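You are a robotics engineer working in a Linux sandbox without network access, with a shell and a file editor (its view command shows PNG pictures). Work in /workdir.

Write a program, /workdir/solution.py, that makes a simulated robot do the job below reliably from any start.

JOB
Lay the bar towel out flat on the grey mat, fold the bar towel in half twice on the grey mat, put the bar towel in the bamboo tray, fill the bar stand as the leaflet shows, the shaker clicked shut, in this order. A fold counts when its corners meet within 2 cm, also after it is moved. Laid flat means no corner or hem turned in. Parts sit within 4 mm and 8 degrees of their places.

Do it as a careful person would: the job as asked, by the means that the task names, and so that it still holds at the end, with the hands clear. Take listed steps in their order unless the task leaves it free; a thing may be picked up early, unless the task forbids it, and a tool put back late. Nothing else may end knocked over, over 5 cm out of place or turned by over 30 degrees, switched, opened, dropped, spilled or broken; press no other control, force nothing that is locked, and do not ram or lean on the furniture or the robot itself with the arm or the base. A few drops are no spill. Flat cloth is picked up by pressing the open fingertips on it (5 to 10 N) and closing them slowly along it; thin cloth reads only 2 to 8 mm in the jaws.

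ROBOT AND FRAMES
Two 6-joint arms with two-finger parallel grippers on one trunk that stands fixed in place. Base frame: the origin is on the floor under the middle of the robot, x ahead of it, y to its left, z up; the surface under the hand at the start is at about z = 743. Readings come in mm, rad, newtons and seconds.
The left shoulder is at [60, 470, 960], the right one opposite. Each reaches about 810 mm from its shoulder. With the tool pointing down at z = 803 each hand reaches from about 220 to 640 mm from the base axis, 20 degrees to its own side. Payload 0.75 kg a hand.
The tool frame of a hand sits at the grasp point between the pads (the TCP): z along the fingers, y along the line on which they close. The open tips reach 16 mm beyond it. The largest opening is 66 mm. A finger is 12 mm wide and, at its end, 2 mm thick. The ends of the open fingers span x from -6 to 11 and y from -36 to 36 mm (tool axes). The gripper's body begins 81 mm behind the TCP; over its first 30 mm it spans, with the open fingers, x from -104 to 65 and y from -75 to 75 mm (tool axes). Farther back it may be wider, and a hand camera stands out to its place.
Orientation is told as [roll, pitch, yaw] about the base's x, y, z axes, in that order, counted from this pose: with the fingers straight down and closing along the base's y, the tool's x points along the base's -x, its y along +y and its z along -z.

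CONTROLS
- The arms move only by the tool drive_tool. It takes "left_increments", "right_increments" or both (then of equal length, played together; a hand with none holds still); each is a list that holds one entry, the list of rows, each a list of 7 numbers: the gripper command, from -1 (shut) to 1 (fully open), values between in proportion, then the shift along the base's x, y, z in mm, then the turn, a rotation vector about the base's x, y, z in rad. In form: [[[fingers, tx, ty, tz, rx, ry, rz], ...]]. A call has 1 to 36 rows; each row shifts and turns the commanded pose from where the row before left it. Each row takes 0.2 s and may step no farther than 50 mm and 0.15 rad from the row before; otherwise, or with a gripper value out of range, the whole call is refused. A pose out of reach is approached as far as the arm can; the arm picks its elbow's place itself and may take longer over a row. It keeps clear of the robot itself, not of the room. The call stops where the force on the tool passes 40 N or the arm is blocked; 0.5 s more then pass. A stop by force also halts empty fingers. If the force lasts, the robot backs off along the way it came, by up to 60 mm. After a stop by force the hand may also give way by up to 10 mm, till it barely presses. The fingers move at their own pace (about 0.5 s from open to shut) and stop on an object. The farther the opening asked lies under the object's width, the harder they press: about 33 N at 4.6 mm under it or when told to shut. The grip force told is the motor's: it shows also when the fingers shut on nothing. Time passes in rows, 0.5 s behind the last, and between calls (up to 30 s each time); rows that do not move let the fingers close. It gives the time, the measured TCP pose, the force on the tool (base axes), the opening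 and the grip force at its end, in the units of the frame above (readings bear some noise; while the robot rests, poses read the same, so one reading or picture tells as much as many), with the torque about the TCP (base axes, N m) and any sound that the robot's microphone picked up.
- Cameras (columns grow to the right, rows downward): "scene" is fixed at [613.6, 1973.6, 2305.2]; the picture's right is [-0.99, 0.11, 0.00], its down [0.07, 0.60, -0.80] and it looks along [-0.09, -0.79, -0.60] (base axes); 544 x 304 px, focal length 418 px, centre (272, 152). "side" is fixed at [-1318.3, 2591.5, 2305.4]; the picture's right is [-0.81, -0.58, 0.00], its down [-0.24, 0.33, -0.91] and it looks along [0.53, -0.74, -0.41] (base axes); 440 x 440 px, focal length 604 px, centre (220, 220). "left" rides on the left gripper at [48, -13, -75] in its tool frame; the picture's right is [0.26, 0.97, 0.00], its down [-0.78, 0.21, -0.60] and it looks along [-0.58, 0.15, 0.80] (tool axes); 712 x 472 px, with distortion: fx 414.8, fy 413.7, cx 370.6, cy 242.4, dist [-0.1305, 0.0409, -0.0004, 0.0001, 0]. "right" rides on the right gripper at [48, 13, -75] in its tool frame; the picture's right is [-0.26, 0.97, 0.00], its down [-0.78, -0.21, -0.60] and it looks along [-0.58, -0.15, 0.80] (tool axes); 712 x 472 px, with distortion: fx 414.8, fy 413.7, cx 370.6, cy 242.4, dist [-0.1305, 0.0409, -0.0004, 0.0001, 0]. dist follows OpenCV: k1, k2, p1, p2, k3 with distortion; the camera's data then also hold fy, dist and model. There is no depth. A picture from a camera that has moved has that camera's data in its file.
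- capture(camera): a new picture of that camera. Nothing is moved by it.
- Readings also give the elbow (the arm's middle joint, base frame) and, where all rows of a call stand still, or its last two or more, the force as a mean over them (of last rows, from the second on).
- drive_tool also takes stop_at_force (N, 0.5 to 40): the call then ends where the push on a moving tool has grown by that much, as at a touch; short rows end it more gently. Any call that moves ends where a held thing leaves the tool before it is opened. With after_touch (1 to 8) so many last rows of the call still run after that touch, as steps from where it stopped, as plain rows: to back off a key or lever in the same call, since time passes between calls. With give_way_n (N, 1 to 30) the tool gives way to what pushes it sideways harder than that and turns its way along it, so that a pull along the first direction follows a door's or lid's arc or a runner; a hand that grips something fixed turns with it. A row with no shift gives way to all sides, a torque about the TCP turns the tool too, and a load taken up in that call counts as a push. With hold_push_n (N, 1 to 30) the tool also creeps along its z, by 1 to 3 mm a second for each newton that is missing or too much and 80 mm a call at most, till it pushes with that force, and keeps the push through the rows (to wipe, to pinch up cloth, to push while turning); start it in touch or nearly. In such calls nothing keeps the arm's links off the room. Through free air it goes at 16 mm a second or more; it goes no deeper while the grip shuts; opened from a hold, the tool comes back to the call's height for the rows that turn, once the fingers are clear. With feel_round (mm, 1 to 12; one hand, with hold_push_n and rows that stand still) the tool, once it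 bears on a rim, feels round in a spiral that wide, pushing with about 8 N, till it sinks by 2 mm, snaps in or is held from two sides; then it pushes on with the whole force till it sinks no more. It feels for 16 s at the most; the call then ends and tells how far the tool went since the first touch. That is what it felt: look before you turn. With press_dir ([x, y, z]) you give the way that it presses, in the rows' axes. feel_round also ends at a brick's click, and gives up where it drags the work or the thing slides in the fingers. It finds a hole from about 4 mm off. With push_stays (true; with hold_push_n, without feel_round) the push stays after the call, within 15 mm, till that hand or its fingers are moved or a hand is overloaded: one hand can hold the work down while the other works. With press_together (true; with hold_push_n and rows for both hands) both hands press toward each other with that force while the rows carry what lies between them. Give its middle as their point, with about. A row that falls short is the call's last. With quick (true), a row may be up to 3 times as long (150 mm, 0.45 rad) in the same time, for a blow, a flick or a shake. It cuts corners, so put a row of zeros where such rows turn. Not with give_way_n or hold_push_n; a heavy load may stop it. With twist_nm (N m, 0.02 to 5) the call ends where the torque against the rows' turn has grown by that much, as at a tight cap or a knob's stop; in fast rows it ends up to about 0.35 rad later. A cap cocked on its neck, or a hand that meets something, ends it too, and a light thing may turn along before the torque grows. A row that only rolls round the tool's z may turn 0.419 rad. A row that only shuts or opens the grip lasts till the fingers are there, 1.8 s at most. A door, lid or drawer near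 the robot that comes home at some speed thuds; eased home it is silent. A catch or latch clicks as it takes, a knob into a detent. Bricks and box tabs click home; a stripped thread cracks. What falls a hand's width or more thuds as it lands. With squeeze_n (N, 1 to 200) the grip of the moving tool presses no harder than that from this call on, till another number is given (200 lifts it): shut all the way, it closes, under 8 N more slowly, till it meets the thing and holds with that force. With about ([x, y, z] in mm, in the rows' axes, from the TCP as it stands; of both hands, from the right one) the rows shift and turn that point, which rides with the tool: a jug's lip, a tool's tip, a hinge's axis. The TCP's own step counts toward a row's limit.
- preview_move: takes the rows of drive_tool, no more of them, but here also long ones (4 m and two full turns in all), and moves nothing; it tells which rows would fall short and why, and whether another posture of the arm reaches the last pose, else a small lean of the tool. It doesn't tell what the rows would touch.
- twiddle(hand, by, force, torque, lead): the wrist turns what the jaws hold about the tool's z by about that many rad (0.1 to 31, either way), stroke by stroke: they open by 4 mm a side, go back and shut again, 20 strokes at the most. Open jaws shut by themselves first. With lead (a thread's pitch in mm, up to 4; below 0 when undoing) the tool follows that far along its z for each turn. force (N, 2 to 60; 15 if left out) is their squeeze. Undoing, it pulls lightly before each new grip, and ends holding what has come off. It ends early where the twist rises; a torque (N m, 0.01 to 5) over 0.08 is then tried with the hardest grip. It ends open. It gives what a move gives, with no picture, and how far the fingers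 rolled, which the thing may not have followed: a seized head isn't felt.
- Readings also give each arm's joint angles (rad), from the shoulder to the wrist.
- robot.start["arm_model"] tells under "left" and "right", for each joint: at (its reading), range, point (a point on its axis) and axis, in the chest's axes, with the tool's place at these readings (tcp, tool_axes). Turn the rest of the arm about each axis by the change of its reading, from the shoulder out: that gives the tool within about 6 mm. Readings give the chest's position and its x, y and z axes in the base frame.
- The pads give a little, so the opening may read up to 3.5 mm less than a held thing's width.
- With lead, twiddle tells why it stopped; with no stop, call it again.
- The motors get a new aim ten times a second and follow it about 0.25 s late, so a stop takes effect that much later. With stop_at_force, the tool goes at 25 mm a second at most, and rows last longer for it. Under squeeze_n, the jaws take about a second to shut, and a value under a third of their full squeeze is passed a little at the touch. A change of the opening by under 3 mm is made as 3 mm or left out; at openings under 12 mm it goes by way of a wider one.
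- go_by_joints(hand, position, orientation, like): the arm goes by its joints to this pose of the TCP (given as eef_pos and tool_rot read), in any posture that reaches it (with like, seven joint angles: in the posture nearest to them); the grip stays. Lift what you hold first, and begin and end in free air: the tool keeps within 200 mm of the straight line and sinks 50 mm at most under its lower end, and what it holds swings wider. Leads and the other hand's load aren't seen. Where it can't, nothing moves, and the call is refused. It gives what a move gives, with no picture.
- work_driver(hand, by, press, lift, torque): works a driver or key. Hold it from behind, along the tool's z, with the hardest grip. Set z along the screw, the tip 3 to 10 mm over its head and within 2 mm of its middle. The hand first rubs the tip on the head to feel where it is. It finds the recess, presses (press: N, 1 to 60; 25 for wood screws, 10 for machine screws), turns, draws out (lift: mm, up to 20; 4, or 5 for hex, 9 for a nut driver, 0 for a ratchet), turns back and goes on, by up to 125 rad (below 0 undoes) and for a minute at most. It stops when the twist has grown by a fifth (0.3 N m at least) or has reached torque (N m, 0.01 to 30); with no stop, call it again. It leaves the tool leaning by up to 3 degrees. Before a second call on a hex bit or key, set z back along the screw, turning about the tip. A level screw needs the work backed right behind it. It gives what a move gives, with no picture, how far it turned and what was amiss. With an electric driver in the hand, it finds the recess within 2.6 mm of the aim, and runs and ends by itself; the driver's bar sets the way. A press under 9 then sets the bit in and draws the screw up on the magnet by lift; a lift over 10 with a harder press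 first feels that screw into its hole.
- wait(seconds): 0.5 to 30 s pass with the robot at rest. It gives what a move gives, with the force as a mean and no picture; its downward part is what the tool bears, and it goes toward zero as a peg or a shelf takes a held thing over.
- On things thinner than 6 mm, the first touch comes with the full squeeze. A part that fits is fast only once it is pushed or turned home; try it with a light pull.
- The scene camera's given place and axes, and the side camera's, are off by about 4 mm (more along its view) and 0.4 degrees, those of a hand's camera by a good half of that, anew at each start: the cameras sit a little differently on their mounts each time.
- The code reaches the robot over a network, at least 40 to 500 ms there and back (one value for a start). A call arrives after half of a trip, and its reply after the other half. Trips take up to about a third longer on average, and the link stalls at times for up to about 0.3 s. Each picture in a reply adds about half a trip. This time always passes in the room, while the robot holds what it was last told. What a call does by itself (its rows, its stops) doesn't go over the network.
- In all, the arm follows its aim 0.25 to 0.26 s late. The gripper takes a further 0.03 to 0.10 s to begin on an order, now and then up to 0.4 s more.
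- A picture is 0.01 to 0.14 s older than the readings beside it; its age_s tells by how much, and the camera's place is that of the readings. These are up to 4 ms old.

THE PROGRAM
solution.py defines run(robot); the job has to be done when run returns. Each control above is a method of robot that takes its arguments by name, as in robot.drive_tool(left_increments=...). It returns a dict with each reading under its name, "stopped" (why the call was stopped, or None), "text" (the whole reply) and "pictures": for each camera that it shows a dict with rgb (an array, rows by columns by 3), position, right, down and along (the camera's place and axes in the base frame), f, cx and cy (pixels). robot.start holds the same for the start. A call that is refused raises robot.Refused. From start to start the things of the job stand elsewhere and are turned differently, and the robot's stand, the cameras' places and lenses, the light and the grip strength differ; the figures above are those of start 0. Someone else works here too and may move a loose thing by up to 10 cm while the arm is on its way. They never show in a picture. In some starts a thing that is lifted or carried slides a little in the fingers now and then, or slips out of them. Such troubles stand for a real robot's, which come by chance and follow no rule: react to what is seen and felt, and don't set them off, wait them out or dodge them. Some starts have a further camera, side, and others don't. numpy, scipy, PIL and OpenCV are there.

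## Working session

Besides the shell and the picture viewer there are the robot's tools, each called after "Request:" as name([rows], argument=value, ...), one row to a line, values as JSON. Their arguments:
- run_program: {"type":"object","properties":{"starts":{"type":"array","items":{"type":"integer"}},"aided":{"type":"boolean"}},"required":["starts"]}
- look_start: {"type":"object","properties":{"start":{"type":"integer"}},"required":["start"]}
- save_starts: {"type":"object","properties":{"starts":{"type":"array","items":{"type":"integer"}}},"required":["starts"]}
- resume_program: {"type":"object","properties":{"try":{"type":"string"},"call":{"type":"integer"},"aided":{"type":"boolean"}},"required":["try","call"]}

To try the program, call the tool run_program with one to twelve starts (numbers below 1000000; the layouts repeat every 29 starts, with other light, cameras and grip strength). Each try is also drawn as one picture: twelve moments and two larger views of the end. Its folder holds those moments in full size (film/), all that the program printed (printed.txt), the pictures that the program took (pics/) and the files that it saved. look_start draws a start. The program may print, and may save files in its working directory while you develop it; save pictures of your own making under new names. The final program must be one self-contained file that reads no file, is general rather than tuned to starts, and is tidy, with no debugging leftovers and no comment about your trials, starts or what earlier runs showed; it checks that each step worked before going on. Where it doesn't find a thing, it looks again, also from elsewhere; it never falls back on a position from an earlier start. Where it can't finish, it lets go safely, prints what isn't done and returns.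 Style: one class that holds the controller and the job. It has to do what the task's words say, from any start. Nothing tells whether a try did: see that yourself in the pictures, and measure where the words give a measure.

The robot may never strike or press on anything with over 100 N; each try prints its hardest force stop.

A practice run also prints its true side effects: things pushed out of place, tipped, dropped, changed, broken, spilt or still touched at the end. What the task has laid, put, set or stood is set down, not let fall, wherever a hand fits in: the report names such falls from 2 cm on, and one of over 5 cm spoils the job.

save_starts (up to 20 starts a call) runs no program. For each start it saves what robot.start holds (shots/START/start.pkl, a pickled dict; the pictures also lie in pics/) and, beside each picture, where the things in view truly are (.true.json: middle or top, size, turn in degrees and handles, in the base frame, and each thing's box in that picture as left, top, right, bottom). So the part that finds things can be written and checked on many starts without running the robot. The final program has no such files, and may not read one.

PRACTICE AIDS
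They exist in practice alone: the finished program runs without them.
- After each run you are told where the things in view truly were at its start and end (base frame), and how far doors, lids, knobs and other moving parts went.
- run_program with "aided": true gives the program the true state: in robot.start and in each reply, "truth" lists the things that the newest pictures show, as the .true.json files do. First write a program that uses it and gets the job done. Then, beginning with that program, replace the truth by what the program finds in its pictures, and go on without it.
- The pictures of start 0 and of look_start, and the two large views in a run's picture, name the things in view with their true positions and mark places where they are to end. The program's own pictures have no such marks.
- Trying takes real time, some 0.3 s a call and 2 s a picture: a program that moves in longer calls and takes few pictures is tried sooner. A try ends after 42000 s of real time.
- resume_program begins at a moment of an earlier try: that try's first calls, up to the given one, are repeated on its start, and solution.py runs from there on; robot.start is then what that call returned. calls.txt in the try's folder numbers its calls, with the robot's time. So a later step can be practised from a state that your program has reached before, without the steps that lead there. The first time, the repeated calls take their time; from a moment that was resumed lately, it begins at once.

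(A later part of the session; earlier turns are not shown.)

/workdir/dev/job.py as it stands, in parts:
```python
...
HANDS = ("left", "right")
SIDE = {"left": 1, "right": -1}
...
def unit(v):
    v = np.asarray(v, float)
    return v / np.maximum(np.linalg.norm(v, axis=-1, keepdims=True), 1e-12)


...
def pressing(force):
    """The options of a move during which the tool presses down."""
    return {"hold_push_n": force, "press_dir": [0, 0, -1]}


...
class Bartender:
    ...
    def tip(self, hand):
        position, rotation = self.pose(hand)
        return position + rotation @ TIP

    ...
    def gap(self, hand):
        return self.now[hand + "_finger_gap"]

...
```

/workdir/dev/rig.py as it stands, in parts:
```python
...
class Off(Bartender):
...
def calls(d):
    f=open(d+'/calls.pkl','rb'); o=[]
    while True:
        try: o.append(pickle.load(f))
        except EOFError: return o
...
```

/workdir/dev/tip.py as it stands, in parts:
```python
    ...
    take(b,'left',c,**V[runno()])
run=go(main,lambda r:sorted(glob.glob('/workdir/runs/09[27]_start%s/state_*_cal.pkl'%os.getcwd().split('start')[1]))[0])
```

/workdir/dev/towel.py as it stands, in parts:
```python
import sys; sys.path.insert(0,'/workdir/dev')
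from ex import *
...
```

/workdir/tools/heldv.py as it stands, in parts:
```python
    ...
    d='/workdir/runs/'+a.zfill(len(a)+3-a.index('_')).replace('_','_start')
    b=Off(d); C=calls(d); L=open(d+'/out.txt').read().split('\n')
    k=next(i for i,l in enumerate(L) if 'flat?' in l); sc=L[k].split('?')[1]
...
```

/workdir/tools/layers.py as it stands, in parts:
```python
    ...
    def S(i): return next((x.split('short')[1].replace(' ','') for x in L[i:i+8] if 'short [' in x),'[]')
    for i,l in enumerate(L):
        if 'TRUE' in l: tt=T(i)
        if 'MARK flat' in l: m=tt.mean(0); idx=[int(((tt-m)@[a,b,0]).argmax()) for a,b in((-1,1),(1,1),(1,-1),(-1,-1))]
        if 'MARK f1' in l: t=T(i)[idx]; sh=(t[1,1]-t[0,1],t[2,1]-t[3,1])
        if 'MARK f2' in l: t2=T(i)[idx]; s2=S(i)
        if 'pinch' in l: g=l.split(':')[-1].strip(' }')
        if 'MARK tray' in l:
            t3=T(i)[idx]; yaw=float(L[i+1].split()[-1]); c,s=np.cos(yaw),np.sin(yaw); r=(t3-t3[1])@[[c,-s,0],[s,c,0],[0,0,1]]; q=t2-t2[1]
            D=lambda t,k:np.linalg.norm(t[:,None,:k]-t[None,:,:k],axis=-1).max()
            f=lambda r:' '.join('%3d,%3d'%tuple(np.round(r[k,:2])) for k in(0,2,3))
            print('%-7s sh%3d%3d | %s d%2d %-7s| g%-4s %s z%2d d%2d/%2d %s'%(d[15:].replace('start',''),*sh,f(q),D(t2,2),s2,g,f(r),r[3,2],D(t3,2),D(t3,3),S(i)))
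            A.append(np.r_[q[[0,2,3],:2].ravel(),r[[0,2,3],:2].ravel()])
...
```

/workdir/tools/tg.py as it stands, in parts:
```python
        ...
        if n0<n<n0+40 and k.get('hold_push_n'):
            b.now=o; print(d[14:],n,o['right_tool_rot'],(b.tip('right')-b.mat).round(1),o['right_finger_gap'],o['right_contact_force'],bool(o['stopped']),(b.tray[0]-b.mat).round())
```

View /workdir/view/a.jpg

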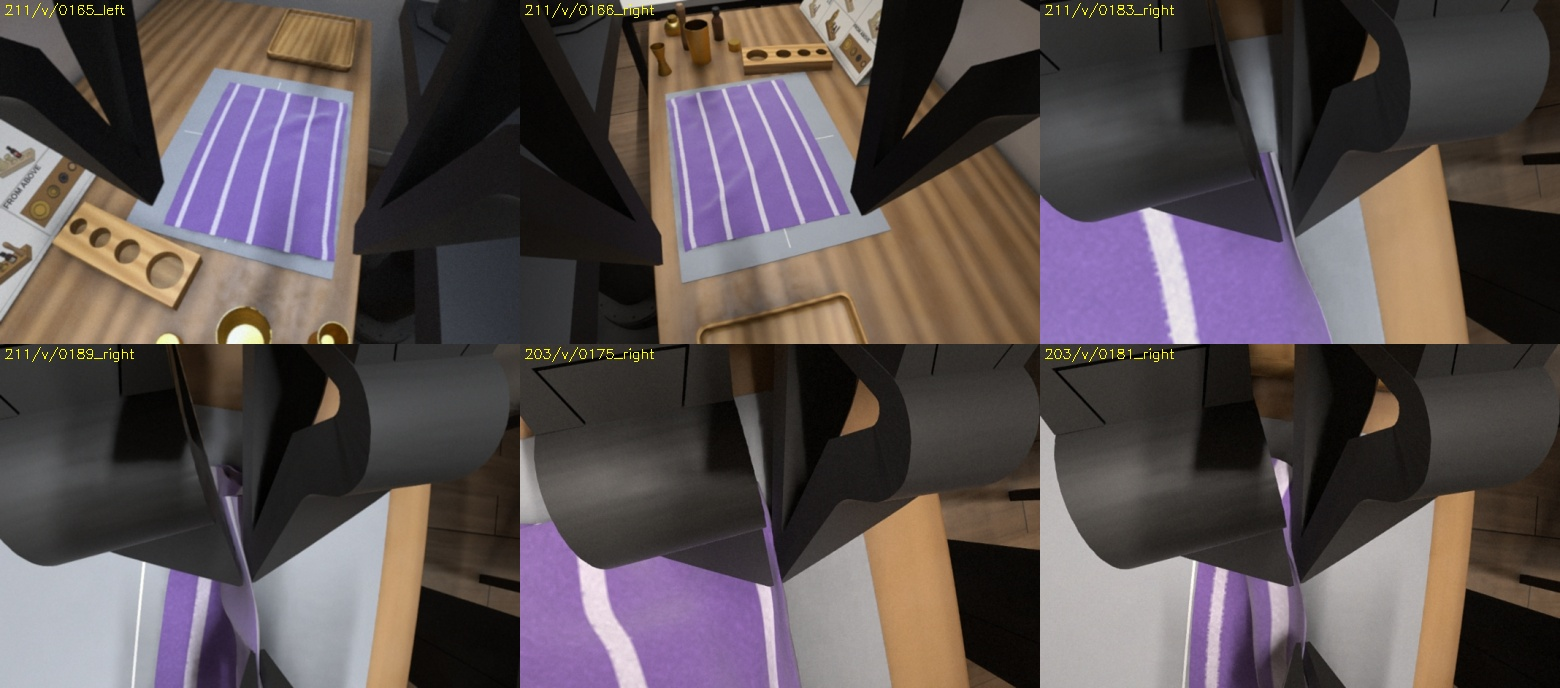

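```bash
cd /workdir && cat > tools/pleat.py <<'EOF'
# pleat.py GLOB.. : fold-1 pinch: stops, true offset from the middle line, and lengths of top/bottom layer from the fingers
import sys; sys.path[:0]=['/workdir/dev']
from rig import *
for d in sorted(sum((glob.glob('/workdir/runs/'+g) for g in sys.argv[1:]),[])):
    b=Off(d); C=calls(d); L=open(d+'/out.txt').read().split('\n'); T=None
    TT=lambda l:np.array(eval(l[l.index('[['):l.index(']]')+2]),float)+b.mat
    for i,l in enumerate(L):
        if 'TRUE' in l: T=TT(l)
        if 'MARK flat' in l:
            n=int(l[1:l.index(']')]); j=next((j for j in range(i,i+6) if 'MARK f1' in L[j]),None)
            if not j: continue
            m=int(L[j][1:L[j].index(']')]); t=TT(L[j+1]); cs=[c for c in C if n<c[0]<=m]
            P=[c for c in cs if 'hold_push_n' in c[2]]; s=''
            for h in HANDS:
                nr,fr=[int(((T-T.mean(0))@[a,SIDE[h],0]).argmax()) for a in(-1,1)]
                b.now=P[0][3]; off=(b.tip(h)-T[fr])@unit(T[fr]-T[nr])+137; ins=-SIDE[h]*(b.tip(h)-(T[fr]+T[nr])/2)[1]
                b.now=cs[-3][3]; s+=' %s off%3.0f in%3.0f g%.1f top%4.0f bot%4.0f |'%(h[0],off,ins,b.gap(h),t[fr,0]-b.tip(h)[0],t[nr,0]-b.tip(h)[0])
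            print('%-8s'%d[14:].replace('start',''),s,[(c[3]['stopped'].split('(')[1][0],round(c[3]['right_finger_gap'])) for c in P if c[3]['stopped']] or '')
EOF
python3 tools/pleat.py '092_*' '097_*' '101_*' '119_*'; grep -h "held thing left" runs/{092,097,101,119}_*/moves.txt | grep -v hold_push | awk '{print $3, $8,$9}' | sort | uniq -c | sort -rn | head
```

```text
092_105   l off -3 in 16 g3.0 top 121 bot 122 | r off  1 in 29 g2.0 top 120 bot 119 | 
092_106   l off  3 in 12 g2.4 top 118 bot 111 | r off  2 in 25 g1.9 top 120 bot 122 | 
092_116   l off -1 in 17 g2.2 top 121 bot 117 | r off -1 in 30 g1.9 top 121 bot 121 | [('l', 21)]
092_117   l off -1 in 17 g2.3 top 121 bot 119 | r off  2 in 32 g2.6 top 120 bot 120 | 
092_118   l off -1 in 15 g2.5 top 119 bot 118 | r off -3 in 32 g1.8 top 138 bot 101 | [('l', 22)]
092_118   l off  0 in 15 g2.5 top 121 bot 113 | r off -1 in 28 g2.2 top 121 bot 120 | 
092_119   l off  1 in 15 g2.8 top 120 bot 115 | r off -1 in 31 g2.5 top 120 bot 120 | 
092_120   l off -4 in 15 g2.9 top 123 bot 120 | r off -1 in 29 g2.1 top 119 bot 119 | 
092_121   l off -3 in 14 g2.4 top 119 bot 113 | r off  1 in 28 g2.1 top 119 bot 120 | [('l', 12)]
092_122   l off -4 in 16 g3.0 top 122 bot 120 | r off -0 in 31 g2.7 top 119 bot 120 | 
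092_123   l off -2 in 17 g2.2 top 120 bot 116 | r off -1 in 30 g1.8 top 121 bot 119 | [('l', 22)]
092_124   l off  0 in 14 g3.0 top  96 bot 119 | r off -2 in 31 g2.7 top 123 bot 121 | 
092_124   l off  1 in 15 g3.0 top 119 bot 117 | r off -1 in 21 g1.9 top 115 bot 117 | 
092_125   l off  1 in 17 g2.3 top 122 bot 120 | r off  1 in 30 g2.0 top 120 bot 118 | 
097_126   l off  3 in 14 g2.8 top 121 bot 117 | r off  6 in 30 g2.8 top 117 bot 118 | 
097_127   l off -1 in 19 g2.2 top 122 bot 119 | r off -2 in 30 g1.9 top 123 bot 122 | [('l', 32)]
097_128   l off  5 in 19 g2.7 top 120 bot 104 | r off  2 in 30 g2.7 top 119 bot 121 | 
097_129   l off  5 in 23 g2.3 top 106 bot 118 | r off  1 in 27 g2.3 top 118 bot 118 | [('r', 26)]
097_130   l off  5 in 22 g2.4 top 119 bot 121 | r off  5 in 32 g1.9 top 120 bot 118 | 
097_131   l off -1 in 22 g2.5 top 120 bot 118 | r off  1 in 21 g2.3 top 116 bot 117 | 
097_132   l off  1 in 24 g2.5 top 122 bot 118 | r off  1 in 29 g2.5 top 122 bot 121 | 
097_133   l off  1 in 20 g2.5 top 120 bot 119 | r off  0 in 30 g2.2 top 117 bot 118 | 
097_134   l off  6 in 23 g2.6 top 116 bot 119 | r off  0 in 20 g2.6 top 120 bot 116 | 
097_135   l off -3 in 24 g2.0 top 121 bot 116 | r off -1 in 30 g2.0 top 121 bot 122 | [('r', 43)]
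097_135   l off 12 in 15 g2.6 top 107 bot 116 | r off  0 in 23 g2.0 top 118 bot 119 | [('r', 39)]
097_145   l off  0 in 22 g2.6 top 122 bot 120 | r off  0 in 29 g2.6 top 120 bot 120 | [('l', 30)]
097_146   l off  0 in 16 g2.2 top 118 bot 117 | r off  1 in 30 g2.2 top 121 bot 118 | [('l', 19)]
101_155   l off -3 in 22 g2.8 top 123 bot 121 | r off -4 in 25 g2.6 top 114 bot  95 | [('l', 42), ('r', 19), ('r', 18)]
101_158   l off  2 in 19 g2.5 top 121 bot 119 | r off  1 in 31 g2.3 top 120 bot 119 | 
101_159   l off  2 in 25 g2.2 top 116 bot 118 | r off -1 in 27 g2.5 top 123 bot 120 | 
101_174   l off -1 in 19 g2.6 top 120 bot 119 | r off  2 in 28 g3.2 top 113 bot  94 | 
101_179   l off -4 in 23 g2.9 top 120 bot 119 | r off  2 in 30 g2.5 top 121 bot 120 | [('l', 44), ('r', 32), ('r', 20)]
101_180   l off -4 in 18 g3.0 top 121 bot 121 | r off  1 in 29 g2.6 top 116 bot 116 | [('l', 39), ('l', 35)]
101_182   l off  1 in 18 g2.5 top 119 bot 116 | r off  2 in 21 g2.8 top 115 bot 115 | 
101_189   l off  3 in 24 g2.9 top 121 bot 120 | r off  2 in 26 g2.3 top 118 bot 117 | 
101_192   l off  3 in 27 g2.7 top 121 bot 118 | r off -0 in 30 g2.7 top 123 bot 121 | [('l', 19)]
119_203   l off  1 in 20 g2.9 top 114 bot 110 | r off -3 in 31 g2.0 top 129 bot  93 | [('l', 24), ('l', 24)]
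119_204   l off  2 in 23 g2.5 top 121 bot 118 | r off -1 in 29 g2.5 top 118 bot 117 | 
119_205   l off -3 in 14 g2.7 top 120 bot 120 | r off  1 in 29 g2.5 top 115 bot 119 | [('l', 19)]
119_206   l off -5 in 24 g2.6 top 119 bot 118 | r off -5 in 28 g2.0 top 123 bot 120 | [('l', 34)]
119_207   l off -1 in 18 g2.4 top 120 bot 118 | r off -0 in 31 g2.0 top 120 bot 118 | 
119_208   l off  8 in 26 g2.9 top 118 bot 118 | r off  3 in 27 g2.0 top 122 bot 120 | 
119_209   l off  3 in 24 g2.4 top 120 bot 113 | r off -1 in 23 g2.4 top 120 bot 118 | 
119_210   l off  2 in 23 g2.7 top 122 bot 119 | r off -0 in 25 g2.7 top 119 bot 119 | [('r', 46), ('l', 46)]
119_211   l off  3 in 23 g2.5 top 120 bot  85 | r off -1 in 30 g2.6 top 120 bot  86 | 
119_212   l off  4 in 20 g2.6 top 121 bot 120 | r off 10 in 28 g2.6 top 112 bot 118 | 
119_213   l off  1 in 20 g2.5 top 121 bot 120 | r off -2 in 26 g2.3 top 119 bot 118 | [('l', 30)]
119_214   l off -0 in 22 g2.6 top 116 bot 112 | r off -2 in 31 g1.8 top 132 bot  16 | [('l', 43)]
      9 {} ('l', 2,
      7 {} ('r', 2,
      6 {} ('l', 32,
      5 {} ('l', 3,
      2 {} ('l', 19,
      2 {} ('l', 1,
      1 {} ('l', 8,
      1 {} ('l', 16,
      1 {} ('l', 12,
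      1 {} ('l', 11,
```

```bash
cd /workdir && wc -l src/*.py && ls dev tools
```

```text
    85 src/00_head.py
   262 src/05_funcs.py
   256 src/10_arm.py
   179 src/20_calib.py
   217 src/30_cloth_vision.py
   471 src/40_towel.py
   213 src/50_bar_vision.py
   286 src/60_bar.py
    25 src/90_main.py
  1994 total
dev:
__pycache__
again.py
b0.py
bar1.py
bar2.py
bench.py
dry.py
ex.py
flip.py
full.py
job.py
lays.py
pin1.py
pin2.py
rig.py
shear.py
tip.py
towel.py
tray1.py
tray2.py
twice.py
v0.py
variants.txt

tools:
anyc.py
anyc2.py
bar.py
bsum.sh
build.py
capst.py
ch.py
cp.py
cset.py
dryall.py
ed.py
ends.py
ev.py
f1.py
f2.py
f2b.py
flat.py
flop.py
heads.py
heldv.py
inh.py
ins.py
inset.py
kinks.py
lab.py
lag.py
last.sh
lay.py
layers.py
lays.py
lg.py
log.sh
mont.py
moved.py
ortho.py
ov.py
pics.py
pin.py
plan.py
pleat.py
pp.py
pq.py
rel.py
show.sh
sk.py
sl.sh
stack.py
stack2.py
strip.py
strip2.py
strip3.py
sum.py
tc.py
tg.py
tips.py
tipv.py
tm.py
topc.py
trm.py
tw.py
ways.py
```

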